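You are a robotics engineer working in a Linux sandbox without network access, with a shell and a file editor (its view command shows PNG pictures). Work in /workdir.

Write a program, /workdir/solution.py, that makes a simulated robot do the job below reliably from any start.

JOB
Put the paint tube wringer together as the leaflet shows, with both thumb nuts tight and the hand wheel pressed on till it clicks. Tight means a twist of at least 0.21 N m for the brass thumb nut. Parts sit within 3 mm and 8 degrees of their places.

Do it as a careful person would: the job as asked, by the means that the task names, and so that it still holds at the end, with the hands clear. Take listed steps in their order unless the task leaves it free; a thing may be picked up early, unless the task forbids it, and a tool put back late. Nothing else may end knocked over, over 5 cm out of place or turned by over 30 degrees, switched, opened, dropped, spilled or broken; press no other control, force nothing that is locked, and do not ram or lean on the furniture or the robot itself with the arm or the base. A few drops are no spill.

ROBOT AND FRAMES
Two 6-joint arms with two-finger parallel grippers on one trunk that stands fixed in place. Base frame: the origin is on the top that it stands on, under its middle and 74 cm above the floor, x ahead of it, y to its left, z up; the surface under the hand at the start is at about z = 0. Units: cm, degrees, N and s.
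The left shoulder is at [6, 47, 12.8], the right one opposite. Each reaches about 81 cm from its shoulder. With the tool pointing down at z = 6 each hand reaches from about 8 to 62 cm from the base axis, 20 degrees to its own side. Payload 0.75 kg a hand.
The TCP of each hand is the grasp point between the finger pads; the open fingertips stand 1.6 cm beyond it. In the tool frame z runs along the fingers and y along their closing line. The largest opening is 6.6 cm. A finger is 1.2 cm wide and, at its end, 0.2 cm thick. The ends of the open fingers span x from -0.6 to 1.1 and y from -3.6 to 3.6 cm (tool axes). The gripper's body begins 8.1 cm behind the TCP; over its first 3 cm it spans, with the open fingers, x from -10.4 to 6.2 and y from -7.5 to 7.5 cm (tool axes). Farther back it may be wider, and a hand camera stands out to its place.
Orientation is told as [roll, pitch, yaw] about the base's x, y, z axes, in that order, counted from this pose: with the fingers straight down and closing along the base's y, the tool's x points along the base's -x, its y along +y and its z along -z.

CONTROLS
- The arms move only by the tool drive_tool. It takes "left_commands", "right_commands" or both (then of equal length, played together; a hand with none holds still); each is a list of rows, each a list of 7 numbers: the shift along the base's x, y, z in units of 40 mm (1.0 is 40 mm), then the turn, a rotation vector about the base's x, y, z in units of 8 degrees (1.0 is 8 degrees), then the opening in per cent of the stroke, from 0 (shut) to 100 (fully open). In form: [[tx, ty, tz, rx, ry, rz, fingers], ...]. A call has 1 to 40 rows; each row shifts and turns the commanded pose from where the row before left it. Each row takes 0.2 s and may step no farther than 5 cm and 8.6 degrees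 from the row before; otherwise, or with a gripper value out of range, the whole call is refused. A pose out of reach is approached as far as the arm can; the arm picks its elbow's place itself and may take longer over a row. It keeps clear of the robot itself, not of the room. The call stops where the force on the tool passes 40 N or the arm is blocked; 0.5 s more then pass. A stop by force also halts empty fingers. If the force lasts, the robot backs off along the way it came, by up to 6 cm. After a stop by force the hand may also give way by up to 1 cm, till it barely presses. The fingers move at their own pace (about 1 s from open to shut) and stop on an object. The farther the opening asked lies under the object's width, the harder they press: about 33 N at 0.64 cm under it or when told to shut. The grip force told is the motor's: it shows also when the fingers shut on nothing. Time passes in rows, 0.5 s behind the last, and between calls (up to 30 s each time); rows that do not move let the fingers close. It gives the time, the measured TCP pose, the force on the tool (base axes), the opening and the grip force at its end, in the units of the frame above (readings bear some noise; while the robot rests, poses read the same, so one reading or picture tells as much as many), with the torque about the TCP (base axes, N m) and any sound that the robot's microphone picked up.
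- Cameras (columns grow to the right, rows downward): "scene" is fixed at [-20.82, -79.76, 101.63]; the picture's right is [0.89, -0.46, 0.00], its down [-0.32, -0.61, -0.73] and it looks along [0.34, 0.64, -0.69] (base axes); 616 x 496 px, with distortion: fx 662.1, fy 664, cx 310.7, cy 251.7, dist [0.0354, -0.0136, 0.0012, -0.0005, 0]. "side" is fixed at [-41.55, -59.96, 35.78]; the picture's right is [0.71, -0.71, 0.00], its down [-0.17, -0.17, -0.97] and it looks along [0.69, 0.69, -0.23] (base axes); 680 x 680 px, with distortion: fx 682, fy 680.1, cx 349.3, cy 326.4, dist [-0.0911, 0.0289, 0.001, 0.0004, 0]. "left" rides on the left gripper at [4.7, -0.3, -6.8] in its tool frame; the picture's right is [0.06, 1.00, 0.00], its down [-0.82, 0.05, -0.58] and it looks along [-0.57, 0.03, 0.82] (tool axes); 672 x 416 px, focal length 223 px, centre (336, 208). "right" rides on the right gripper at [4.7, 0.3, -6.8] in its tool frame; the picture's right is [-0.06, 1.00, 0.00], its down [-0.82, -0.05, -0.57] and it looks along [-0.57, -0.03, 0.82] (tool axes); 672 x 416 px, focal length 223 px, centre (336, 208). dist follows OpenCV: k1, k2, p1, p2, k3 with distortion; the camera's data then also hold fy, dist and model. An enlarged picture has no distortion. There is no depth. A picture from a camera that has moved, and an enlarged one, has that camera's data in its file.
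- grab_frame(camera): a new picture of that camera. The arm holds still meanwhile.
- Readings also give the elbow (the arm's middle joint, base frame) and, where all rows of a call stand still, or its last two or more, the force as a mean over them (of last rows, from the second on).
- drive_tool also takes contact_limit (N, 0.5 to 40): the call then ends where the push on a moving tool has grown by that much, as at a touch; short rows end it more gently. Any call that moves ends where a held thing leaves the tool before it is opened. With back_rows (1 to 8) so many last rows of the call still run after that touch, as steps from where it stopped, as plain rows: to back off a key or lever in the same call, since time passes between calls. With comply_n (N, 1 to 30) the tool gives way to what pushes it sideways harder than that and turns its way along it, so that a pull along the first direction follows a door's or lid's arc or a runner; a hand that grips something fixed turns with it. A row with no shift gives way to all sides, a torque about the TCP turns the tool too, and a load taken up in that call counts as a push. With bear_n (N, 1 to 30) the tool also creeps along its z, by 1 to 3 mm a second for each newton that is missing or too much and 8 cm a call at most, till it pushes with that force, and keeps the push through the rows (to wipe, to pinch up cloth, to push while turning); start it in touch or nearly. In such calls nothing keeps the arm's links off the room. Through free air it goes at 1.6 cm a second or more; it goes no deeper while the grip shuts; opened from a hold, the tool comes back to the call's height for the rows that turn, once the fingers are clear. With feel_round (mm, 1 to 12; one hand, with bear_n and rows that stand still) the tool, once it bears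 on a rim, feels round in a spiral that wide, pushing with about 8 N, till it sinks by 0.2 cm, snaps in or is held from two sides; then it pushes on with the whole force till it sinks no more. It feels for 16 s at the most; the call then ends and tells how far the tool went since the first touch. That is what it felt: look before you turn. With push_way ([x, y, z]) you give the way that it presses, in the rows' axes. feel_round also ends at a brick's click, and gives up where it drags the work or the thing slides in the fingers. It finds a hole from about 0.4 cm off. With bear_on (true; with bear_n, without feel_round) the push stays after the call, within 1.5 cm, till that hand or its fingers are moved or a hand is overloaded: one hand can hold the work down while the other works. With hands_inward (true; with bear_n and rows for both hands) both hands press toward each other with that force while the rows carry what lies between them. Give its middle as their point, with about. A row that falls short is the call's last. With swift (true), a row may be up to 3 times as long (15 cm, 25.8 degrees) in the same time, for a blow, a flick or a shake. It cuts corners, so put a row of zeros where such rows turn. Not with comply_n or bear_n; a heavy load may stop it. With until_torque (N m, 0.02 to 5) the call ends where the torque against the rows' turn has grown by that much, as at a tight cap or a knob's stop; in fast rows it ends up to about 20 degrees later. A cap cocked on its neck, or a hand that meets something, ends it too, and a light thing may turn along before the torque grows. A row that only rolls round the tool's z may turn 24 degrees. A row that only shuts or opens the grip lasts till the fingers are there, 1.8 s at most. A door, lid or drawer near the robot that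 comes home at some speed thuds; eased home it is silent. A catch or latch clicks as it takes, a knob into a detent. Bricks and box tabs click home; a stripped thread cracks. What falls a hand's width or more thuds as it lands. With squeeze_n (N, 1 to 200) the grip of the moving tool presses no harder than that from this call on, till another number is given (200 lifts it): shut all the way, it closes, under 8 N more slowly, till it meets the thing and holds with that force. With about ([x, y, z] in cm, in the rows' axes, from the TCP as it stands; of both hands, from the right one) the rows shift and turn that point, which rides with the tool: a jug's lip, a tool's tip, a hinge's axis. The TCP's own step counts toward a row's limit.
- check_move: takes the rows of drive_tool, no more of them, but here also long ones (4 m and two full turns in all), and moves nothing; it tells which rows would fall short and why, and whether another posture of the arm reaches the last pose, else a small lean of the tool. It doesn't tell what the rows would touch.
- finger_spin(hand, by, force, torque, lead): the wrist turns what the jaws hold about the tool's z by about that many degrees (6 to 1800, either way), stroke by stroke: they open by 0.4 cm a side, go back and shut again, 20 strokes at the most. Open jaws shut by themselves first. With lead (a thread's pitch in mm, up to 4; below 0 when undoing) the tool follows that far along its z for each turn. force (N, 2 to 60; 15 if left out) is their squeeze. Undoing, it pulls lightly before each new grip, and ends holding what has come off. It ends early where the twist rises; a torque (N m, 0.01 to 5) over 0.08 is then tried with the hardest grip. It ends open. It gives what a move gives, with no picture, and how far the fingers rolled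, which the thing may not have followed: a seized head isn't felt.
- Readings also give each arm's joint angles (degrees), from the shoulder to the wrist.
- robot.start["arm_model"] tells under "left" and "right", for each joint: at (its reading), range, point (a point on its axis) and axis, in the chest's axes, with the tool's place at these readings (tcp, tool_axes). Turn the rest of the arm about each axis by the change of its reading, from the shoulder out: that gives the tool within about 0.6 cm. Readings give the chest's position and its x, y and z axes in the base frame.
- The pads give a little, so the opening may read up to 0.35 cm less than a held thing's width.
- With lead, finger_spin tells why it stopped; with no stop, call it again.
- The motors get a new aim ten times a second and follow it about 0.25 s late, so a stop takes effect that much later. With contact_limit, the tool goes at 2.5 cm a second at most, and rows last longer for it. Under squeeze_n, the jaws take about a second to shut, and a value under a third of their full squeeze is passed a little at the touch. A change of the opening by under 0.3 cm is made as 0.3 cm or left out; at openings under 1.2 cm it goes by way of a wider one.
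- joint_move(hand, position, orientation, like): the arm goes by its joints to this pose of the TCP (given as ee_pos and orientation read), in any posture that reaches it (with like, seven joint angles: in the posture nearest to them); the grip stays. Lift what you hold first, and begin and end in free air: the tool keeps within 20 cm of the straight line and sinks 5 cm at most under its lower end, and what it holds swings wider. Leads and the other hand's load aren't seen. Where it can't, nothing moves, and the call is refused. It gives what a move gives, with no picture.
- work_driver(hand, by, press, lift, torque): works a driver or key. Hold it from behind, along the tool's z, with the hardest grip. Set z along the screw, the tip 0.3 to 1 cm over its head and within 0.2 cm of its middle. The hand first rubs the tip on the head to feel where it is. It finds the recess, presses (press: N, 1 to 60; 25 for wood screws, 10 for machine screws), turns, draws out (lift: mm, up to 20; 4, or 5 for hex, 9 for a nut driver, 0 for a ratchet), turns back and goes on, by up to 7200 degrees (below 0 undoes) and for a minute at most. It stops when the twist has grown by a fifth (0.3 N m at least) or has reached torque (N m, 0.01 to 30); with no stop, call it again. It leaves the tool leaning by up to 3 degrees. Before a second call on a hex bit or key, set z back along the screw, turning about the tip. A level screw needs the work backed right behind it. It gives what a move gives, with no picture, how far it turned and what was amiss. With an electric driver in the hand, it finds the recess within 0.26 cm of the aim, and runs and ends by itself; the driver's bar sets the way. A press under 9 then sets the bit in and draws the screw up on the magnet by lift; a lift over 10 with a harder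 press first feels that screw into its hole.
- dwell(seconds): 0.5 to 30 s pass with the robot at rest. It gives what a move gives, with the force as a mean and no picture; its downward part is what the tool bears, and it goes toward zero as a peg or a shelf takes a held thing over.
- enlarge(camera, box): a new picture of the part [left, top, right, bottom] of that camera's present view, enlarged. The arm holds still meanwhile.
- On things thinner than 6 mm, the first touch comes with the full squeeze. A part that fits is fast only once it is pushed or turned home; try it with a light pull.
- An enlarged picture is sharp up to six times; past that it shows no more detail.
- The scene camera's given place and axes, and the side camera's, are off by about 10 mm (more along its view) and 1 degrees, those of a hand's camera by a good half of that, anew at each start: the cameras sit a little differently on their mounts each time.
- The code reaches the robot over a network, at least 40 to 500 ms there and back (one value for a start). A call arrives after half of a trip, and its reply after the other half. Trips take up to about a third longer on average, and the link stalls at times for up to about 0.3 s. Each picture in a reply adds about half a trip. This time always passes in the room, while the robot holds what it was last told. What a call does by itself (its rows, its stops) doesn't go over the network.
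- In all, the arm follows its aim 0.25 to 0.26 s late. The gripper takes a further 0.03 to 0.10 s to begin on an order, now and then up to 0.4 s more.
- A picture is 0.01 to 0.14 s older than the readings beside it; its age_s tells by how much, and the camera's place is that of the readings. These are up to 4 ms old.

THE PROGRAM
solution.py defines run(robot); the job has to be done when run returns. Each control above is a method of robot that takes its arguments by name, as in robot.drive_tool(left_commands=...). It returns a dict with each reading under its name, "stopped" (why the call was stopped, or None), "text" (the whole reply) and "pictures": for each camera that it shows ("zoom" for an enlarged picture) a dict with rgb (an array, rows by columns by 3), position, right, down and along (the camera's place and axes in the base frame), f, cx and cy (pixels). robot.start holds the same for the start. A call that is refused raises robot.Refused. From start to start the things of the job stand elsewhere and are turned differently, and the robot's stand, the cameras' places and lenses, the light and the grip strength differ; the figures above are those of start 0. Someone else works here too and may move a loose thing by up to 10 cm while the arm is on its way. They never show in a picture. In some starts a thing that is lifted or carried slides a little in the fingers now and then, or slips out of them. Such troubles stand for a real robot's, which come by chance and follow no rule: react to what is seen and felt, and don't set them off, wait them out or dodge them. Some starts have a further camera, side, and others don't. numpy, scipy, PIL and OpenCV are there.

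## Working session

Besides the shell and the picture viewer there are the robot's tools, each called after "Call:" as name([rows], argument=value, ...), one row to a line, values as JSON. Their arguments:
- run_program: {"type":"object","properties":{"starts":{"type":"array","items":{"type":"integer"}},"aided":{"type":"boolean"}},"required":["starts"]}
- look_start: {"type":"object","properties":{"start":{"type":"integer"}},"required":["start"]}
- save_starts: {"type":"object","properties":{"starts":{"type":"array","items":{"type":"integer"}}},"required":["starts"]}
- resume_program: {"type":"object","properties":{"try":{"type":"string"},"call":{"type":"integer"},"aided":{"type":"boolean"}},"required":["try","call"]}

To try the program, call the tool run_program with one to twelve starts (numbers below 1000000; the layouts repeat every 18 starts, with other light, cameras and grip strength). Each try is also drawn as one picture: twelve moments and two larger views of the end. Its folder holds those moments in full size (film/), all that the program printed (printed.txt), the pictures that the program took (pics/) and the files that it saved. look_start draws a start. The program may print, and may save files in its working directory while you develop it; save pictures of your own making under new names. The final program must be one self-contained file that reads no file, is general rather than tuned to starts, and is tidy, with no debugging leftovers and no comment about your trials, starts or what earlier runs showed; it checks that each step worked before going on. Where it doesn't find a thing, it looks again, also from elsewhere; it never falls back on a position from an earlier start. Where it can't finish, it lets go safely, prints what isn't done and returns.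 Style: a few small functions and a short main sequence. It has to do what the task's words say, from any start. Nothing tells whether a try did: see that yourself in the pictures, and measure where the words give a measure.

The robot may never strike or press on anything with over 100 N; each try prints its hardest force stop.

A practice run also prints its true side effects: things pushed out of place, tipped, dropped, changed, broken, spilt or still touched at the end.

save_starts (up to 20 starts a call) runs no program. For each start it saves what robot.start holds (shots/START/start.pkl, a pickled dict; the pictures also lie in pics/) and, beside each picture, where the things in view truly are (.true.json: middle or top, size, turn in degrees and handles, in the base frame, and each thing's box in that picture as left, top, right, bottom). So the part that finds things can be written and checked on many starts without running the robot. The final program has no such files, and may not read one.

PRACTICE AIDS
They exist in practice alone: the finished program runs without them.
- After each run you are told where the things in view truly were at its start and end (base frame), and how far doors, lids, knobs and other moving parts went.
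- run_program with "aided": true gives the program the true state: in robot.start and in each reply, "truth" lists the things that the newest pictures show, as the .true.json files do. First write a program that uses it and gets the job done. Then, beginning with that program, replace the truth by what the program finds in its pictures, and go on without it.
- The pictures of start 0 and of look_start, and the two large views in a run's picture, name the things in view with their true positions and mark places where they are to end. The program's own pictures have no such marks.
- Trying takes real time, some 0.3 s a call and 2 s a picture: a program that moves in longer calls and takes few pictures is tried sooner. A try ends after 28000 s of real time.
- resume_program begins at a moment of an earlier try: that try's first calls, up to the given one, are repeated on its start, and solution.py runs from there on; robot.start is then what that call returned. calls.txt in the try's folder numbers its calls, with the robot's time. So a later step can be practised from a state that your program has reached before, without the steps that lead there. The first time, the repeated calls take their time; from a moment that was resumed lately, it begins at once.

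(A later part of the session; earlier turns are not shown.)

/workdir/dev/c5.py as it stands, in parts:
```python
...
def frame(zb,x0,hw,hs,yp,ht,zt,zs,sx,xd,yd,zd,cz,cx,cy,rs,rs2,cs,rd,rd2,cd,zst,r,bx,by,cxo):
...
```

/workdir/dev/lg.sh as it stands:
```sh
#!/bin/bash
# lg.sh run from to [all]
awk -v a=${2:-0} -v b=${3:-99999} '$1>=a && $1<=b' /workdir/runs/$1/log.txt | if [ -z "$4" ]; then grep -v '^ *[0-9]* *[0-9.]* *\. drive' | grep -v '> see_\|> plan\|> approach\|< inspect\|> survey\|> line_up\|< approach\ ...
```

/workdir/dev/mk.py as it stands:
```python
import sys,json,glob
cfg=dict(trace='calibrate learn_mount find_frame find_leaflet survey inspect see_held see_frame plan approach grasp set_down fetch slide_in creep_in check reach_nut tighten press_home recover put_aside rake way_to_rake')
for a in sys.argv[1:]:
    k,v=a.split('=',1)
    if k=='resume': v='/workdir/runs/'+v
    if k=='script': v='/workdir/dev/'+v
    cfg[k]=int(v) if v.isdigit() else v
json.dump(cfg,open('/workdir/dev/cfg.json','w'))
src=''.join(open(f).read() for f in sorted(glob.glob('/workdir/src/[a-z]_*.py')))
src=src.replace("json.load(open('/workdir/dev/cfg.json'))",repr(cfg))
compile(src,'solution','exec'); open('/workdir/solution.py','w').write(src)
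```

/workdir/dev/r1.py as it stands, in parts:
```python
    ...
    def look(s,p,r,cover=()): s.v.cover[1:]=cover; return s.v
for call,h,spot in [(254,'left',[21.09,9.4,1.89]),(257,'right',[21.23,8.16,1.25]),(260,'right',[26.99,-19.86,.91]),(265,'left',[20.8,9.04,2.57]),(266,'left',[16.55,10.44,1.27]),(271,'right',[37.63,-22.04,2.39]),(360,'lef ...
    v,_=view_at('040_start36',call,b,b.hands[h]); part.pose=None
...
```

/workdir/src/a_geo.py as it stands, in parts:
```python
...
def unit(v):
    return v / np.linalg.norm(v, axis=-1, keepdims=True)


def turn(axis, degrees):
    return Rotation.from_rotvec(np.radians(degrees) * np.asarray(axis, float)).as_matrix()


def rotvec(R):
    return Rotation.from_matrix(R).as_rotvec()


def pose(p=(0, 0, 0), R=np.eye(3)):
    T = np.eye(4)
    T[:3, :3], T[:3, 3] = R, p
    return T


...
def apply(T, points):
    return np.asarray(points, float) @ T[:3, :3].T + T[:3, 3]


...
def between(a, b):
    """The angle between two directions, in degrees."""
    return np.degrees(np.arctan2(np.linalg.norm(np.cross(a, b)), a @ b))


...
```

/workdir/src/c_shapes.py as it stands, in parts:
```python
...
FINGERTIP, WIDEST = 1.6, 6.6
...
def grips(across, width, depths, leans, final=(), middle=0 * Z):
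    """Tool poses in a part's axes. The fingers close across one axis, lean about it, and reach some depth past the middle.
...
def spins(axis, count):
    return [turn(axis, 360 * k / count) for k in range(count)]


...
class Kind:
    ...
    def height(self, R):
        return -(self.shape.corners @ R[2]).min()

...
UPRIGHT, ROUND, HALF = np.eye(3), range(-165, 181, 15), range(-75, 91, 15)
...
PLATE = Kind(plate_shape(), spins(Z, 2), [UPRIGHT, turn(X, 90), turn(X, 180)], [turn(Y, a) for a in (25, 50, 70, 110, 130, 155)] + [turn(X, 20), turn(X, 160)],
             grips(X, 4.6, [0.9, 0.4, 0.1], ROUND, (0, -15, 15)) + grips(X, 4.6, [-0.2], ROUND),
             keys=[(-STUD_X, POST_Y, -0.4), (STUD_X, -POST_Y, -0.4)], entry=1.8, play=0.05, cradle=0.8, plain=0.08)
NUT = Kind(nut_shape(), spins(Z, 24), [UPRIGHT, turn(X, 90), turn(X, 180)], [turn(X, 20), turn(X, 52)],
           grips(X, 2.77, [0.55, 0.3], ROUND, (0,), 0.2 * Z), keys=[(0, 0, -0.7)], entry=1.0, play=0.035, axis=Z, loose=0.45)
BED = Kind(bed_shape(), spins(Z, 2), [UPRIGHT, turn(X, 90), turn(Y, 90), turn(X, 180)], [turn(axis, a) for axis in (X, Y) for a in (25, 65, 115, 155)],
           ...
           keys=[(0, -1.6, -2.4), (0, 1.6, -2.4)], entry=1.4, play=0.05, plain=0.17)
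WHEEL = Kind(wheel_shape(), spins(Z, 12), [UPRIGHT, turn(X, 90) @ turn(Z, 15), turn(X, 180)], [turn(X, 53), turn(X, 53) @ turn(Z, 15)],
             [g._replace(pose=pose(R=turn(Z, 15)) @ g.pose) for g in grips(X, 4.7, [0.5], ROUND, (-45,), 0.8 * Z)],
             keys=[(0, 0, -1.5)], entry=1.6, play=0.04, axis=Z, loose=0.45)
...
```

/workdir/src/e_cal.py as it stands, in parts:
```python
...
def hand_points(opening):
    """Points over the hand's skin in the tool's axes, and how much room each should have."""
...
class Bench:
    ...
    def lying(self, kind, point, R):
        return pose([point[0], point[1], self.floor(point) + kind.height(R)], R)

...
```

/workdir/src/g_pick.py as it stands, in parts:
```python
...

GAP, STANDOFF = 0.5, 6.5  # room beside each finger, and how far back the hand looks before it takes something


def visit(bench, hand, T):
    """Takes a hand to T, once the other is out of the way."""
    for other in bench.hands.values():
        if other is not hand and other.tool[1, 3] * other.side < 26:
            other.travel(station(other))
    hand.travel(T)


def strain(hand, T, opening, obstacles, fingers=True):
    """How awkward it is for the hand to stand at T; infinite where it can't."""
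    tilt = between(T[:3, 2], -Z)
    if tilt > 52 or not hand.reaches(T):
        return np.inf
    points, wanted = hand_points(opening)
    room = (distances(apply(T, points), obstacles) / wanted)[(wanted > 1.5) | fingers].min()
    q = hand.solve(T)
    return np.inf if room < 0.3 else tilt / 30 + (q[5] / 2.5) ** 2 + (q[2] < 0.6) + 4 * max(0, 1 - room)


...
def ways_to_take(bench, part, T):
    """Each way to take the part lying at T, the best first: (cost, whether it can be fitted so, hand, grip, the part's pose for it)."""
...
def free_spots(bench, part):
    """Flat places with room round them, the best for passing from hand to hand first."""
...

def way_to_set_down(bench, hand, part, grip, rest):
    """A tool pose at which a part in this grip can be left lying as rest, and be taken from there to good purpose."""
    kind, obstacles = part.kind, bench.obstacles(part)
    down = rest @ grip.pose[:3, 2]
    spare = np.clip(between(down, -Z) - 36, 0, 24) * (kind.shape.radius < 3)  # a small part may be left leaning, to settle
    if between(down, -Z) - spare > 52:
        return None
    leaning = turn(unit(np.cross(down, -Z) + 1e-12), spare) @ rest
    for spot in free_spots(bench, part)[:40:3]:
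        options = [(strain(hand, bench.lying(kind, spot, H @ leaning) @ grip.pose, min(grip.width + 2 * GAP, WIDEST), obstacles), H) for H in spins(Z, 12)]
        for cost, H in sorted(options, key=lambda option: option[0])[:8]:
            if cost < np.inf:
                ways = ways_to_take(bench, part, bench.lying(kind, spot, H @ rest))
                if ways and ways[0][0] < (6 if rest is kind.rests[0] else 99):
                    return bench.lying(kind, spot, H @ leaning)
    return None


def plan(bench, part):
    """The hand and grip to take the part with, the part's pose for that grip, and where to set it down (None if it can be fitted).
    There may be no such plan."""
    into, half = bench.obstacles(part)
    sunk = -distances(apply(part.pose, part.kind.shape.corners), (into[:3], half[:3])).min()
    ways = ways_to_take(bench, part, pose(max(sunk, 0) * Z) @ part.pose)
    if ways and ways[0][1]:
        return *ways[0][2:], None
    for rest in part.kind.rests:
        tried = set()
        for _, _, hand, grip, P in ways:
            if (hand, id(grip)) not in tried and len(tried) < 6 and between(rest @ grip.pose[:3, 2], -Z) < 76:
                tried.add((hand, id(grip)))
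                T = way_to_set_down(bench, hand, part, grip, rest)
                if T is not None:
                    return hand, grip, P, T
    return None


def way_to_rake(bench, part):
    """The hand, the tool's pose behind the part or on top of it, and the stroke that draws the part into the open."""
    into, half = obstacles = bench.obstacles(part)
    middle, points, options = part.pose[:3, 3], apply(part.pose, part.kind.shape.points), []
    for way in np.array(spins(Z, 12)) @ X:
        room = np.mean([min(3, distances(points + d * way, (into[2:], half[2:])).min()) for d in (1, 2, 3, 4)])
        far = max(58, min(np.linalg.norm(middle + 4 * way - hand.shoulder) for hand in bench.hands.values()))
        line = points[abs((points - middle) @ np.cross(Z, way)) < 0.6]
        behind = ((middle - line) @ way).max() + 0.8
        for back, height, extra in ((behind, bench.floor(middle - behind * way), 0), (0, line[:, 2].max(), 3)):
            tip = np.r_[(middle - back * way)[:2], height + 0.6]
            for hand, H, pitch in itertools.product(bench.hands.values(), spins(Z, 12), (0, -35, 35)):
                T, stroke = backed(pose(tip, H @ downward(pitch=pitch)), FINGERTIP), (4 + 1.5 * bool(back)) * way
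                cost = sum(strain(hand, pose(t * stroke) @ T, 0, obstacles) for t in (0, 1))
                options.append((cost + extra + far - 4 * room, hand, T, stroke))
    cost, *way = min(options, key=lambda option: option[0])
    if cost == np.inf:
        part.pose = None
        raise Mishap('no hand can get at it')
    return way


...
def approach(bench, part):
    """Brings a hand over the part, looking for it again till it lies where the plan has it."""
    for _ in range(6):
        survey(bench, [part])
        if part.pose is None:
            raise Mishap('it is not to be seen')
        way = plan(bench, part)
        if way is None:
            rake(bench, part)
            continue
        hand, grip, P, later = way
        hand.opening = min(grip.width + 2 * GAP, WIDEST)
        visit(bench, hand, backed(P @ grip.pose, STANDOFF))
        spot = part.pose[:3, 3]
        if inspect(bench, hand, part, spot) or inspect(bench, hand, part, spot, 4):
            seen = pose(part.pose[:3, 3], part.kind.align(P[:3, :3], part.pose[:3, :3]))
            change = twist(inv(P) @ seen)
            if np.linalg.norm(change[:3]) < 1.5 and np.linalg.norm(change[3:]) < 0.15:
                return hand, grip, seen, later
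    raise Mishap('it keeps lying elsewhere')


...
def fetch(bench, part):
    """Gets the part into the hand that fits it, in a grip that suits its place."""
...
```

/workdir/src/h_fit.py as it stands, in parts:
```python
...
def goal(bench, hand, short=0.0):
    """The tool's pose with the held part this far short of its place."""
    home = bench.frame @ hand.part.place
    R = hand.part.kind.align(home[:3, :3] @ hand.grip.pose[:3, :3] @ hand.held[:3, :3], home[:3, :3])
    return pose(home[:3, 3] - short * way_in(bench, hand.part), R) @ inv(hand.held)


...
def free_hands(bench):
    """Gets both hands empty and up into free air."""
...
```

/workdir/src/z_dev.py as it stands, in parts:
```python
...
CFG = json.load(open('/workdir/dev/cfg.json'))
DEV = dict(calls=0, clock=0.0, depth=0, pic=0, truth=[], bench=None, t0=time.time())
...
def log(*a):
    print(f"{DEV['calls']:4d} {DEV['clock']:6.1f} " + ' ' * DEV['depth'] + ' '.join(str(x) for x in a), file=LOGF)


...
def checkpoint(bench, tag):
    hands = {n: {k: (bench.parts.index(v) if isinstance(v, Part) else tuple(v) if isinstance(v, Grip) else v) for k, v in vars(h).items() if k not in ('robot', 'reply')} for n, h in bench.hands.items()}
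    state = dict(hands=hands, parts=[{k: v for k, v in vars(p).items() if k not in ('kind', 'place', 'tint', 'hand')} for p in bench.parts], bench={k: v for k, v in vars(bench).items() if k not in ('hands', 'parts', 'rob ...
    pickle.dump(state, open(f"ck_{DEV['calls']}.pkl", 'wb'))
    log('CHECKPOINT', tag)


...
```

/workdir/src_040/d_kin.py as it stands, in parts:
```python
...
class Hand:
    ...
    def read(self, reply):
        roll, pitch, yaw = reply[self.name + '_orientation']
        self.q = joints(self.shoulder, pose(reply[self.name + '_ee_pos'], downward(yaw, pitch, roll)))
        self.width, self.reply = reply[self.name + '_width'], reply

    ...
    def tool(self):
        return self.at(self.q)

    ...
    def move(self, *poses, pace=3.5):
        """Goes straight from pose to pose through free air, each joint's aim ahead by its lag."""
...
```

```bash
cd /workdir && cat > dev/ed.py <<'EOF'
def sub(f,a,b):
    f='/workdir/src/'+f; s=open(f).read(); assert s.count(a)==1,(f,a,s.count(a)); open(f,'w').write(s.replace(a,b))
def swap(f,first,after,new):
    """Replaces from the text `first` up to the text `after`."""
    f='/workdir/src/'+f; s=open(f).read(); i=s.index(first); j=s.index(after,i+1) if after else len(s); open(f,'w').write(s[:i]+new+s[j:])
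EOF
cd dev && python3 - <<'EOF'
from ed import *
sub('c_shapes.py',"grips(X, 4.6, [-0.2], ROUND)","grips(X, 4.6, [-0.2], (-135, 135))")
sub('c_shapes.py',"grips(X, 2.77, [0.55, 0.3], ROUND, (0,), 0.2 * Z), keys","grips(X, 2.77, [0.55, 0.3], ROUND, (0,), 0.2 * Z) + grips(X, 2.77, [-0.1], (-135, 135), (), 0.2 * Z),\n           keys")
sub('c_shapes.py',"[UPRIGHT, turn(X, 90) @ turn(Z, 15), turn(X, 180)]","[UPRIGHT, turn(X, 90) @ turn(Z, -15), turn(X, 180)]")
sub('c_shapes.py',"grips(X, 4.7, [0.5], ROUND, (-45,), 0.8 * Z)","grips(X, 4.7, [0.5, 0.1], ROUND, (-45,), 0.8 * Z)")
swap('g_pick.py',"def way_to_set_down","def plan",'''def ways_to_leave(kind, grip):
    """The ways of lying that a part in this grip can be left in, and how it has to lean for each. A small one rights itself."""
    for rest in kind.rests:
        down = rest @ grip.pose[:3, 2]
        spare = np.clip(between(down, -Z) - 36, 0, 24) * (kind.shape.radius < 3 and rest is kind.rests[0])
        if between(down, -Z) - spare < STEEPEST:
            yield rest, turn(unit(np.cross(down, -Z) + 1e-12), spare) @ rest


def leads_on(bench, part, T):
    """Whether the part, lying at T, could be taken and fitted, or at least be turned more upright."""
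    return any(cost < 6 or any(rest[2, 2] > T[2, 2] + 0.5 for rest, _ in ways_to_leave(part.kind, grip))
               for cost, _, _, grip, _ in ways_to_take(bench, part, T))


def place_to_leave(bench, hand, part, grip, rest, leaning):
    """Where a part in this grip can be let go, leaning so, to lie as rest and be taken from there to good purpose."""
    kind, obstacles = part.kind, bench.obstacles(part)
    for spot in free_spots(bench, part)[:40:3]:
        options = [(strain(hand, bench.lying(kind, spot, H @ leaning) @ grip.pose, min(grip.width + 2 * GAP, WIDEST), obstacles), H) for H in spins(Z, 12)]
        for cost, H in sorted(options, key=lambda option: option[0])[:8]:
            if cost < np.inf and leads_on(bench, part, bench.lying(kind, spot, H @ rest)):
                return bench.lying(kind, spot, H @ leaning)
    return None


''')
swap('g_pick.py',"    for rest in part.kind.rests:\n        tried","def way_to_rake",'''    distinct = {(hand, id(grip)): (hand, grip, P) for _, _, hand, grip, P in reversed(ways)}
    moves = [(hand, grip, P, *lie) for _, _, hand, grip, P in ways if distinct[hand, id(grip)][2] is P for lie in ways_to_leave(part.kind, grip)]
    for rest in part.kind.rests:
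        for hand, grip, P, _, leaning in [move for move in moves if move[3] is rest][:6]:
            T = place_to_leave(bench, hand, part, grip, rest, leaning)
            if T is not None:
                return hand, grip, P, T
    return None


''')
sub('g_pick.py',"if tilt > 52 or","if tilt > STEEPEST or")
sub('g_pick.py',"before it takes something\n","before it takes something\nSTEEPEST = 52  # how far a hand may lean\n")
EOF
python3 - <<'EOF'
s=open('r1.py').read()
s=s.replace("for call,h,spot in [","for call,h,spot in [(360,'left',[21.15,8.89,.78])] or [")
open('r1.py','w').write(s)
EOF
python3 r1.py
```

```text
360 (0.83, array([21.01,  8.75,  1.61]), array([-0.51,  0.01,  0.86])) 13.8
plan None 0.13664650917053223
left [[-1.    0.    0.   24.01]
 [ 0.    1.    0.    8.75]
 [ 0.    0.   -1.    4.2 ]
 [ 0.    0.    0.    1.  ]] [-5.5  0.   0. ] 3.5045995712280273
bridge plate [ 0.  0. -1.] 10 r[ 0.  -0.7  0.7] [ 12. -12.   6.][0. 1. 0.] r[ 0. -1. -0.] [ 12. -12.   6.][0. 1. 0.] r[ 0. -1. -0.] [ 12. -12.   6.][0. 1. 0.] r[ 0. -1. -0.] [ 12. -12.   6.][0. 1. 0.] r[ 0. -1. -0.] [ 12. -12.   6.][0. 1. 0.] 8.3
bridge plate [ 0.  0. -1.] 75 l[ 0.  -0.7  0.7] [ 12. -12.   6.][0. 1. 0.] r[ 0. -1. -0.] [ 12. -12.   6.][0. 1. 0.] r[ 0. -1. -0.] [ 12. -12.   6.][0. 1. 0.] r[ 0. -1. -0.] [ 12. -12.   6.][0. 1. 0.] r[ 0. -1. -0.] [ 12. -12.   6.][0. 1. 0.] 8.5
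bridge plate [0. 1. 0.] 10 l[ 0. -1. -0.] [10. 12.  6.][0. 1. 0.] l[ 0. -1. -0.] [10. 12.  6.][0. 1. 0.] l[ 0. -1. -0.] [10. 12.  6.][0. 1. 0.] l[ 0. -1. -0.] [10. 12.  6.][0. 1. 0.] l[ 0. -1. -0.] [10. 12.  6.][0. 1. 0.] 9.8
bridge plate [0. 1. 0.] 75 l[ 0. -1. -0.] [10. 12.  6.][0. 1. 0.] l[ 0. -1. -0.] [10. 12.  6.][0. 1. 0.] l[ 0. -1. -0.] [10. 12.  6.][0. 1. 0.] l[ 0. -1. -0.] [10. 12.  6.][0. 1. 0.] l[ 0. -1. -0.] [10. 12.  6.][0. 1. 0.] 9.8
thumb nut [ 0.  0. -1.] 10 r[ 0.  -0.7  0.7] [12. -4.  1.][0. 1. 0.] r[ 0.  -1.  -0.3] [12. -4.  1.][-0.    0.41  0.91] l[ 0.  0. -1.] 7.2
thumb nut [ 0.  0. -1.] 75 r[ 0.  -0.7  0.7] [12. -4.  1.][0. 1. 0.] r[ 0.  -1.  -0.3] [12. -4.  1.][-0.    0.41  0.91] l[ 0.  0. -1.] 7.2
thumb nut [0. 1. 0.] 10 l[ 0.  -1.  -0.3] [12. -4.  1.][-0.    0.41  0.91] l[ 0.  0. -1.] 4.0
thumb nut [0. 1. 0.] 75 l[ 0.  -1.  -0.3] [12. -4.  1.][-0.    0.41  0.91] l[ 0.  0. -1.] 4.5
tube bed [ 0.  0. -1.] 10 l[ 0.  -0.7  0.7] [16. -8.  3.][0. 1. 0.] r[ 0.  -0.7 -0.7] [16. -8.  2.][0. 0. 1.] l[ 0.3  0.  -1. ] 1.2
tube bed [ 0.  0. -1.] 75 l[ 0.  -0.7  0.7] [16. -8.  3.][0. 1. 0.] r[ 0.  -0.7 -0.7] [16. -8.  2.][0. 0. 1.] l[ 0.3  0.  -1. ] 1.3
tube bed [0. 1. 0.] 10 l[ 0.  -0.7 -0.7] [16. -8.  2.][0. 0. 1.] l[ 0.3  0.  -1. ] 0.8
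tube bed [0. 1. 0.] 75 l[ 0.  -0.7 -0.7] [16. -8.  2.][0. 0. 1.] l[ 0.3  0.  -1. ] 0.9
tube bed [-1.  0.  0.] 10 l[ 1.  0. -0.] [16. -8.  2.][-1.  0.  0.] r[-0.7  0.  -0.7] [16. -8.  2.][0. 0. 1.] l[ 0.3  0.  -1. ] 1.0
tube bed [-1.  0.  0.] 75 l[-0.7  0.  -0.7] [16. -8.  2.][0. 0. 1.] l[ 0.3  0.  -1. ] 0.5
hand wheel [ 0.  0. -1.] 10 l[ 0.2 -0.7  0.7] [16. -8.  2.][-0.26  0.97  0.  ] r[ 0.2 -0.7 -0.7] 0.9
hand wheel [ 0.  0. -1.] 75 l[ 0.2 -0.7  0.7] [16. -8.  2.][-0.26  0.97  0.  ] r[ 0.2 -0.7 -0.7] 0.9
hand wheel [0. 0. 1.] 10 r[ 0.2 -0.7 -0.7] 0.4
hand wheel [0. 0. 1.] 75 r[ 0.2 -0.7 -0.7] 0.4
hand wheel [0. 1. 0.] 10 r[ 0.2 -0.7 -0.7] 0.2
hand wheel [0. 1. 0.] 75 l[ 0.3 -1.  -0. ] [16. -8.  2.][-0.26  0.97  0.  ] r[ 0.2 -0.7 -0.7] 1.0
red pressure block [0. 1. 0.] 10 l[ 0.  -1.  -0.3] [18. -4.  1.][-0.    0.41  0.91] l[ 0.  0. -1.] 0.6
red pressure block [0. 1. 0.] 75 l[ 0.  -1.  -0.3] [18. -4.  1.][-0.    0.41  0.91] l[ 0.  0. -1.] 0.9
red pressure block [-1.  0.  0.] 10 l[ 1.   0.  -0.3] [18. -4.  1.][-0.41  0.    0.91] l[ 0.  0. -1.] 0.6
red pressure block [-1.  0.  0.] 75 l[ 1.   0.  -0.3] [18. -4.  1.][-0.41  0.    0.91] l[ 0.  0. -1.] 1.0
```

```bash
cd /workdir/dev && python3 - <<'EOF'
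from ed import *
sub('c_shapes.py',"grips(X, 4.6, [-0.2], (-135, 135))","grips(X, 4.6, [-0.2], range(-135, 136, 90))")
sub('g_pick.py',"""        if between(down, -Z) - spare < STEEPEST:
            yield rest, turn(unit(np.cross(down, -Z) + 1e-12), spare) @ rest
""","""        leaning = turn(unit(np.cross(down, -Z) + 1e-12), spare) @ rest
        lowest = (apply(grip.pose, hand_points(grip.width)[0]) @ leaning[2]).min() + kind.height(leaning)
        if between(down, -Z) - spare < STEEPEST and lowest > 0.07:
            yield rest, leaning
""")
EOF
python3 r1.py | cut -c1-200 | sed -n '7,16p'
cat > d1.py <<'EOF'
rng=np.random.default_rng(CFG.get('seed',1))
def truly(part):
    return [(t['centre'],t.get('tilt')) for t in DEV['truth'] if t['name'].endswith(part.name) and 'centre' in t]
def get(part):
    for n in range(CFG.get('tries',3)):
        try:
            checkpoint(bench,'get '+part.name)
            fetch(bench,part); return True
        except Mishap as e:
            print('  ',DEV['calls'],part.name,e)
            try: free_hands(bench)
            except Mishap as e: print('   free',e)
    return False
for k in map(int,str(CFG['parts']).split(',')):
    part=bench.parts[k]; hand=bench.hands[part.hand]
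    if not get(part): print('FAILED first',part.name); continue
    for n in range(CFG.get('drops',2)):
        a,b=hand.tool[:3,3],(bench.frame@part.place)[:3,3]
        t=rng.uniform(0.1,0.85); p=a+t*(b-a); p[2]=19
        way=unit((b-a)*[1,1,0]); R=Rotation.from_rotvec(t*rotvec(goal(bench,hand)[:3,:3]@hand.tool[:3,:3].T)).as_matrix()@hand.tool[:3,:3]
        try:
            visit(bench,hand,pose(p-3*way,R))
            hand.part=None; hand.opening=WIDEST
            hand.move(pose(4*way)@hand.tool)
            free_hands(bench)
        except Mishap as e: print('   drop',e)
        c=DEV['calls']; log('DROPPED',part.name,p)
        ok=get(part)
        print('OK  ' if ok else 'FAIL',part.name,'from',p[:2].round(),'calls',c,DEV['calls'],truly(part) if ok else '')
        if not ok: break
    if hand.part:
        try: free_hands(bench)
        except Mishap as e: print('   aside',e)
raise Halt
EOF
cd ..; grep CHECKPOINT runs/040_start36/log.txt | head -14; grep CHECKPOINT runs/040_start39/log.txt | head -14; cat runs/040_start36/calls.txt | head -3
```

```text
bridge plate [ 0.  0. -1.] 10 r[ 0.  -0.7  0.7] [ 12. -12.   6.][0. 1. 0.] r[ 0.  -0.7 -0.7] [ 12. -12.   0.][0. 0. 1.] l[ 0.  -0.3 -1. ] 0.8
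bridge plate [ 0.  0. -1.] 75 l[ 0.  -0.7  0.7] [ 12. -12.   6.][0. 1. 0.] r[ 0.  -0.7 -0.7] [ 12. -12.   0.][0. 0. 1.] l[ 0.  -0.3 -1. ] 0.8
bridge plate [0. 1. 0.] 10 l[ 0.  -0.7 -0.7] [ 12. -12.   0.][0. 0. 1.] l[ 0.  -0.3 -1. ] 0.4
bridge plate [0. 1. 0.] 75 l[ 0.   0.7 -0.7] [10. 12.  0.][0. 0. 1.] l[ 0.  0. -1.] 0.5
thumb nut [ 0.  0. -1.] 10 r[ 0.  -0.7  0.7] [12. -4.  1.][0. 1. 0.] r[ 0.  -1.  -0.3] [12. -4.  1.][-0.    0.41  0.91] l[ 0.  0. -1.] 4.5
thumb nut [ 0.  0. -1.] 75 r[ 0.  -0.7  0.7] [12. -4.  1.][0. 1. 0.] r[ 0.  -1.  -0.3] [12. -4.  1.][-0.    0.41  0.91] l[ 0.  0. -1.] 5.0
thumb nut [0. 1. 0.] 10 l[ 0.  -1.  -0.3] [12. -4.  1.][-0.    0.41  0.91] l[ 0.  0. -1.] 4.5
thumb nut [0. 1. 0.] 75 l[ 0.  -1.  -0.3] [12. -4.  1.][-0.    0.41  0.91] l[ 0.  0. -1.] 4.7
tube bed [ 0.  0. -1.] 10 l[ 0.  -0.7  0.7] [16. -8.  3.][0. 1. 0.] r[ 0.  -0.7 -0.7] [16. -8.  2.][0. 0. 1.] l[ 0.3  0.  -1. ] 1.5
tube bed [ 0.  0. -1.] 75 l[ 0.  -0.7  0.7] [16. -8.  3.][0. 1. 0.] r[ 0.  -0.7 -0.7] [16. -8.  2.][0. 0. 1.] l[ 0.3  0.  -1. ] 1.3
  52  223.0 CHECKPOINT before brass roller
  61  261.4 CHECKPOINT holding brass roller
  74  284.5 CHECKPOINT before white spacer block
  99  343.9 CHECKPOINT holding white spacer block
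 110  363.9 CHECKPOINT before white spacer block
 121  393.0 CHECKPOINT holding white spacer block
 132  412.4 CHECKPOINT before steel roller
 141  438.1 CHECKPOINT holding steel roller
 153  457.6 CHECKPOINT before red pressure block
 180  524.2 CHECKPOINT holding red pressure block
 192  542.4 CHECKPOINT before red pressure block
 217  612.6 CHECKPOINT holding red pressure block
 229  630.5 CHECKPOINT before bridge plate
 240  659.0 CHECKPOINT holding bridge plate
  85  348.8 CHECKPOINT before brass roller
  94  375.4 CHECKPOINT holding brass roller
 106  394.6 CHECKPOINT before white spacer block
 115  416.0 CHECKPOINT holding white spacer block
 126  433.6 CHECKPOINT before white spacer block
 135  454.5 CHECKPOINT holding white spacer block
 146  470.8 CHECKPOINT before steel roller
 155  492.7 CHECKPOINT holding steel roller
 167  508.5 CHECKPOINT before red pressure block
 194  568.9 CHECKPOINT holding red pressure block
 205  583.6 CHECKPOINT before red pressure block
 231  645.5 CHECKPOINT holding red pressure block
 243  660.9 CHECKPOINT before bridge plate
 252  683.6 CHECKPOINT holding bridge plate
1 5.3 s drive_tool
2 5.7 s enlarge
3 12.3 s drive_tool
```

```bash
cd /workdir && python3 dev/mk.py resume=040_start36/ck_241.pkl stop=7 mishaps=4
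```

```text
(no output)
```

Call:
resume_program(try="040_start36", call=241, aided=true)

```text
start 36: the program ran to its end; ended at 847 s after 46 calls; force stops 0; side effects: none; picture: runs/041_start36/film.png
truly, at the start (base frame, cm): brass roller middle [25.0, 28.2, 2.4], turned -54.0 degrees; steel roller middle [31.5, 29.0, 2.4], turned -55.0 degrees; white spacer block middle [19.7, 12.4, 0.7], turned 11.0 degrees; red pressure block middle [22.6, -14.8, 1.3], turned -112.0 degrees; white spacer block middle [19.5, -9.8, 0.7], turned -176.0 degrees; red pressure block middle [17.2, -24.1, 0.7], turned 146.0 degrees; bridge plate middle [39.5, 29.0, 1.8], turned -90.0 degrees; tube bed middle [39.4, -4.3, 3.0], turned -109.0 degrees; brass thumb nut middle [10.3, 0.6, 0.7], turned -158.0 degrees; brass thumb nut middle [31.5, -20.9, 1.3], turned 115.0 degrees; hand wheel middle [47.0, -21.3, 1.7], turned 150.0 degrees; wringer frame middle [29.0, 9.0, 6.5], turned -90.0 degrees; wringer board middle [33.0, 9.0, 1.3], turned -90.0 degrees; wringer leaflet middle [58.6, 6.8, 13.3], turned -88.0 degrees
truly, at the end (base frame, cm): brass roller middle [31.0, 8.2, 5.8], turned -53.0 degrees; steel roller middle [31.0, 8.9, 8.4], turned -180.0 degrees; white spacer block middle [31.0, 4.4, 7.1], turned 90.0 degrees; red pressure block middle [31.0, 4.4, 9.7], turned -90.0 degrees; white spacer block middle [31.0, 13.5, 7.1], turned -90.0 degrees; red pressure block middle [31.0, 13.5, 9.7], turned -90.0 degrees; bridge plate middle [31.0, 9.0, 10.9], turned -90.0 degrees; tube bed middle [39.4, -4.3, 3.0], turned -109.0 degrees; brass thumb nut middle [10.3, 0.6, 0.7], turned -158.0 degrees; brass thumb nut middle [31.5, -20.9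, 1.3], turned 115.0 degrees; hand wheel middle [47.0, -21.3, 1.7], turned 150.0 degrees; wringer frame middle [29.0, 9.0, 6.5], turned -90.0 degrees; wringer board middle [33.0, 9.0, 1.3], turned -90.0 degrees; wringer leaflet middle [58.6, 6.8, 13.3], turned -88.0 degrees
```

```bash
cd /workdir; dev/lg.sh 041_start36 251 300 all | grep -v '> see_\|> plan\|> approach\|< inspect' | cut -c1-200 | head -90
```

```text
 251 719.7 see PLATE 0.88 [21.02 8.93 1.48] rot [ 47.3 -0.4 -173.1] true [20.9, 8.8, 1.5] yaw -90.0 tilt 31 #3 up [-0.51 0.01 0.86] OK [0.45 0.28 0.31 0.88]
 252 726.1 . drive_ l 8 [23.7 8.93 4.44] w 0.0 F [ 1.5 -1.1 4.3] tq [0.18, 0.15, -0.01] 
 253 727.7 . drive_ l 4 {'bear_n': 2, 'push_way': [-0.0, -0.0, -1.0]} [23.72 8.95 4.06] w 0.0 F [ 0.1 -2.5 5. ] tq [0.24, 0.14, 0.01] 
 253 727.7 bear 2 23.842151628994596 8.807680615723596 4.36161536897384 -> 23.857579246737558 8.82645057444765 3.9815371503227652 F [0.56, -1.87, 3.86] 
 254 736.7 . drive_ l 40 {'bear_n': 2, 'push_way': [0, 0, -1]} [18.62 9.14 2.72] w 0.0 F [ 5.7 -8.4 4.2] tq [0.23, 0.04, -0.06] 
 255 738.8 . drive_ l 6 [18.61 8.13 10.05] w 0.0 F [ 0.7 0.2 -6.7] tq [-0.23, -0.06, 0.02] 
 255 738.8 > inspect left bridge plate [17.17 8.93 1.48] 4
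 256 738.8 see PLATE 0.83 [19.73 8.82 0.74] rot [ 0.4 -6.8 0.8] true [19.7, 8.7, 0.8] yaw -90.0 tilt 10 #4 up [0.12 0.01 0.99] OK [0.83 0.27 0.26 0.69]
 256 738.8 < rake None cpu 18.3
 256 738.8 > survey (bridge plate)
 256 738.8 > rake bridge plate
 256 738.8 > way_to_rake bridge plate
 256 738.8 < way_to_rake (left,[22.86 8.82 4.2 ],[-5.5 0. 0. ]) cpu 4.9
 257 753.0 . drive_ l 14 [22.86 9.13 10.6 ] w 0.0 F [ 0.3 -1.8 4.6] tq [0.21, 0.06, 0.0] 
 257 753.0 > inspect left bridge plate [19.73 8.82 0.74]
 258 753.0 see PLATE 0.85 [19.75 8.76 0.73] rot [-0.1 -8.5 0.6] true [19.7, 8.7, 0.8] yaw -90.0 tilt 10 #5 up [ 0.15 -0. 0.99] OK [0.76 0.17 0.42 0.85]
 258 753.0 > way_to_rake bridge plate
 258 753.0 < way_to_rake (left,[23.08 6.83 4.2 ],[-4.76 2.75 0. ]) cpu 3.7
 259 761.7 . drive_ l 3 [22.91 6.82 10.8 ] w 0.0 F [-4.1 9.8 -2.1] tq [-0.19, -0.11, -0.03] 
 259 761.7 > inspect left bridge plate [19.75 8.76 0.73]
 260 761.7 see PLATE 0.87 [19.74 8.79 0.76] rot [-0.3 -9.5 0.6] true [19.7, 8.7, 0.8] yaw -90.0 tilt 10 #6 up [ 0.16 -0.01 0.99] OK [0.79 0.2 0.36 0.87]
 261 769.2 . drive_ l 8 [22.82 7.17 4.2 ] w 0.0 F [ 0.8 -2.3 3.8] tq [0.18, 0.12, -0.01] 
 262 770.9 . drive_ l 4 {'bear_n': 2, 'push_way': [-0.0, -0.0, -1.0]} [22.81 7.19 3.81] w 0.0 F [ 0.8 -2. 5. ] tq [0.17, 0.15, 0.02] 
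 262 770.9 bear 2 22.946194007051883 7.037792861332699 4.118740574897899 -> 22.93069283181421 7.056883857361167 3.728493341509779 F [1.15, -1.58, 3.76] 
 263 779.8 . drive_ l 40 {'bear_n': 2, 'push_way': [0, 0, -1]} [18.38 9.93 2.75] w 0.0 F [ 5.6 -10.8 5.7] tq [0.18, -0.01, -0.09] 
 264 781.9 . drive_ l 6 [18.4 8.73 10.37] w 0.0 F [-0.1 0.2 -6.3] tq [-0.22, -0.05, 0.0] 
 264 781.9 > inspect left bridge plate [16.4 10.72 0.76] 4
 265 781.9 see PLATE 0.88 [18.93 9.22 0.65] rot [-0.2 -9.6 0.4] true [18.9, 9.1, 0.7] yaw -90.0 tilt 8 #7 up [ 0.17 -0. 0.99] OK [0.59 0.22 0.28 0.88]
 265 781.9 < rake None cpu 19.1
 265 781.9 > survey (bridge plate)
 265 781.9 < plan (left,grip(w4.6 z[ 0. 0. -1.] p[0. 0. 1.5] True),[18.93 9.22 0.8 ],None) cpu 0.1
 266 791.3 . drive_ l 25 [17.54 9.67 8.57] w 5.56 F [-0.5 -1. 4.6] tq [0.21, 0.07, 0.01] 
 266 791.3 > inspect left bridge plate [18.93 9.22 0.65]
 267 791.3 see PLATE 0.72 [18.87 9.16 0.83] rot [-0.3 -7.6 0.3] true [18.9, 9.1, 0.7] yaw -90.0 tilt 8 #8 up [ 0.13 -0.01 0.99] OK [0.71 0.24 0.36 0.72 0.73 0.73 0.36 0.25 0.21 0.33 0.43 0.5 0.32 0.73
 267 791.3 < approach (left,grip(w4.6 z[ 0. 0. -1.] p[0. 0. 1.5] True),[18.87 9.16 0.83],None) cpu 83.0
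 267 791.3 > grasp left bridge plate grip(w4.6 z[ 0. 0. -1.] p[0. 0. 1.5] True) [18.87 9.16 0.83]
 268 811.6 . drive_ l 5 [18.56 9.68 3.22] w 5.56 F [-1.1 -1.7 4.7] tq [0.26, 0.05, 0.0] 
 269 811.6 see PLATE 0.77 [18.92 9.22 0.79] rot [-0.1 -7. 0.5] true [18.9, 9.1, 0.7] yaw -90.0 tilt 8 #9
 270 813.9 . drive_ l 3 [18.38 9.41 3.12] w 5.56 F [ 0.2 1. -2.8] tq [-0.24, 0.01, 0.02] 
 271 815.4 . drive_ l 3 [18.49 9.46 3.15] w 5.56 F [-0.7 0.1 -2.6] tq [0.06, 0.07, 0.0] 
 271 815.4 nudge [-0.08 -0.2 -0.01] -> [0.01 0.03 0. ] 2 calls
 272 816.9 . drive_ l 3 [18.59 9.47 2.21] w 5.56 F [ 0.9 -1. 4.5] tq [0.2, 0.13, 0.01] 
 273 818.7 . drive_ l 1 {'squeeze_n': 200} [18.65 9.55 2.07] w 4.51 F [-0.8 -1.4 6.4] tq [0.11, 0.13, 0.02] 
 274 820.4 . drive_ l 4 [18.47 9.28 6.2 ] w 4.51 F [-0.7 0.8 -7.7] tq [-0.19, -0.09, 0.0] 
 275 820.4 see PLATE 0.83 [18.81 9.02 4.85] rot [-0.2 -7.2 0.9] true [18.8, 8.9, 4.9] yaw -90.0 tilt 7 #10
 275 820.4 < see_held 0.11 cpu 0.3
 275 820.4 < fetch None cpu 83.7
 276 825.0 . drive_ l 15 [31.09 8.88 17.87] w 4.51 F [-0.2 -1.1 3.7] tq [0.25, 0.1, 0.02] 
 276 825.0 CHECKPOINT holding bridge plate
 276 825.0 > slide_in left
 277 827.1 . drive_ l 6 [24.02 9.28 16.81] w 4.51 F [ 7.6 -12.1 0.6] tq [0.19, 0.16, -0.01] 
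 278 827.1 see FRAME 0.83 [29.12 9.11 0. ] rot [-0.2 -0.2 0.6] true [29.0, 9.0, 6.5] yaw -90.0 tilt 0 #11
 278 827.1 see BRIDGED 0.44 [29.12 9.11 0.04] rot [0.2 0.9 0.7] #12
 279 831.4 . drive_ l 8 [30.66 9.3 16.66] w 4.51 F [-8.2 10.6 -4.7] tq [0.03, 0.0, -0.01] 
 280 831.4 see PLATE 0.88 [30.88 9.17 15.15] rot [-0.4 0.5 0.3] true [30.8, 9.1, 15.2] yaw -90.0 tilt 0 #13
 280 831.4 < see_held 0.03 cpu 0.3
 281 833.8 . drive_ l 4 [30.78 9.3 14.77] w 4.51 F [ 1.1 -1.3 3.2] tq [0.16, 0.17, 0.01] 
 282 833.8 see PLATE 0.87 [31.02 9.17 13.28] rot [-0.3 -0.5 0.8] true [31.0, 9.1, 13.3] yaw -90.0 tilt 1 #14
 282 833.8 < see_held 0.01 cpu 0.3
 282 833.8 nudge [ 0.02 0. 0. -0.01 -0.01 -0. ] -> [ 0.02 0. 0. -0.01 -0.01 -0. ] 0 calls
 282 833.8 > creep_in left
 283 839.5 . drive_ l 19 {'bear_n': 5, 'push_way': [0.003410007418198658, -0.002689176279448695, -0.9999905700457096]} [30.78 9.26 12.34] w 4.51 F [ 2.9 -4.4 14.4] tq [0.4, 0.4, 0.01] 
 283 839.5 bear 5 [-0.02 0.01 2.37] [-0.2 -0.3 0.2] -> [-0.02 -0.05 -0.05] [-0.7 -0.9 0.1] F [1.01, -1.84, 6.39] 
 283 839.5 < creep_in True cpu 0.0
 284 841.0 . drive_ l 1 {'squeeze_n': 200} [30.76 9.34 11.98] w 5.12 F [-0.1 -2.7 3.5] tq [0.21, 0.14, 0.01] 
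 285 843.3 . drive_ l 7 [30.56 9. 18.04] w 5.12 F [ 0.4 -0.2 -6.8] tq [-0.23, -0.08, -0.01] 
 285 843.3 > check left bridge plate grip(w4.6 z[ 0. 0. -1.] p[0. 0. 1.5] True)
 286 843.3 see FRAME 0.41 [29.07 9.05 0. ] rot [-0.1 0.1 0.5] true [29.0, 9.0, 6.5] yaw -90.0 tilt 0 #15
 286 843.3 see BRIDGED 0.78 [29.04 9.04 -0.07] rot [-0.4 0. 0.6] #16
 286 843.3 < see_frame None cpu 2.1
 287 843.3 see PLATE 0.84 [30.97 9.19 10.7 ] rot [0.1 0.4 0.3] true [31.0, 9.0, 10.9] yaw -90.0 tilt 0 #17
 287 843.3 < check True cpu 3.0
 287 843.3 CHECKPOINT before thumb nut
 287 843.3 END real 1102
```

```bash
cd /workdir && sed -i 's/^    for _ in range(6):\n        survey/X/' src/g_pick.py && python3 - <<'EOF'
import sys; sys.path.insert(0,'dev')
from ed import *
sub('g_pick.py',"    for _ in range(6):\n        survey","    for _ in range(8):\n        survey")
EOF
python3 dev/mk.py resume=040_start39/ck_439.pkl stop=9 mishaps=4
```

```text
(no output)
```

Call:
resume_program(try="040_start39", call=439, aided=true)

```text
start 39: the program ran to its end; ended at 2769 s after 435 calls; force stops 0; side effects: none; picture: runs/042_start39/film.png
truly, at the start (base frame, cm): brass roller middle [20.0, 23.2, 2.4], turned -56.0 degrees; steel roller middle [26.5, 24.0, 2.4], turned -57.0 degrees; white spacer block middle [15.0, 2.7, 0.8], turned -150.0 degrees; red pressure block middle [23.9, -23.6, 1.3], turned -50.0 degrees; white spacer block middle [25.6, -12.8, 1.3], turned 33.0 degrees; red pressure block middle [15.0, -29.8, 0.7], turned 52.0 degrees; bridge plate middle [34.5, 24.0, 1.8], turned -90.0 degrees; tube bed middle [34.9, 7.7, 3.0], turned 1.0 degrees; brass thumb nut middle [28.6, -6.4, 1.3], turned 81.0 degrees; brass thumb nut middle [1.8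, -18.4, 0.7], turned -30.0 degrees; hand wheel middle [39.3, -24.6, 2.1], turned -102.0 degrees; wringer frame middle [24.0, 4.0, 6.5], turned -90.0 degrees; wringer board middle [28.0, 4.0, 1.3], turned -90.0 degrees; wringer leaflet middle [54.1, -1.0, 13.3], turned -92.0 degrees
truly, at the end (base frame, cm): brass roller middle [26.3, 3.8, 5.8], turned -173.0 degrees; steel roller middle [26.2, 4.6, 8.4], turned 3.0 degrees; white spacer block middle [26.5, 0.1, 7.1], turned -87.0 degrees; red pressure block middle [26.0, 9.2, 9.7], turned -87.0 degrees; white spacer block middle [26.0, 9.1, 7.1], turned 93.0 degrees; red pressure block middle [26.4, 0.1, 9.7], turned 93.0 degrees; bridge plate middle [26.2, 4.6, 10.9], turned -87.0 degrees; tube bed middle [34.9, 7.7, 3.0], turned 1.0 degrees; brass thumb nut middle [28.0, 0.3, 12.0], turned 63.0 degrees; brass thumb nut middle [10.5, -8.5, 0.7], turned -4.0 degrees; hand wheel middle [39.3, -24.6, 2.1], turned -102.0 degrees; wringer frame middle [24.2, 4.6, 6.5], turned -87.0 degrees; wringer board middle [28.0, 4.1, 1.3], turned -90.0 degrees; wringer leaflet middle [54.1, -1.0, 13.3], turned -92.0 degrees
thumb nut: it keeps lying elsewhere
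thumb nut: it keeps lying elsewhere
thumb nut: no hand can get at it
thumb nut: it keeps lying elsewhere
thumb nut: it keeps lying elsewhere
```

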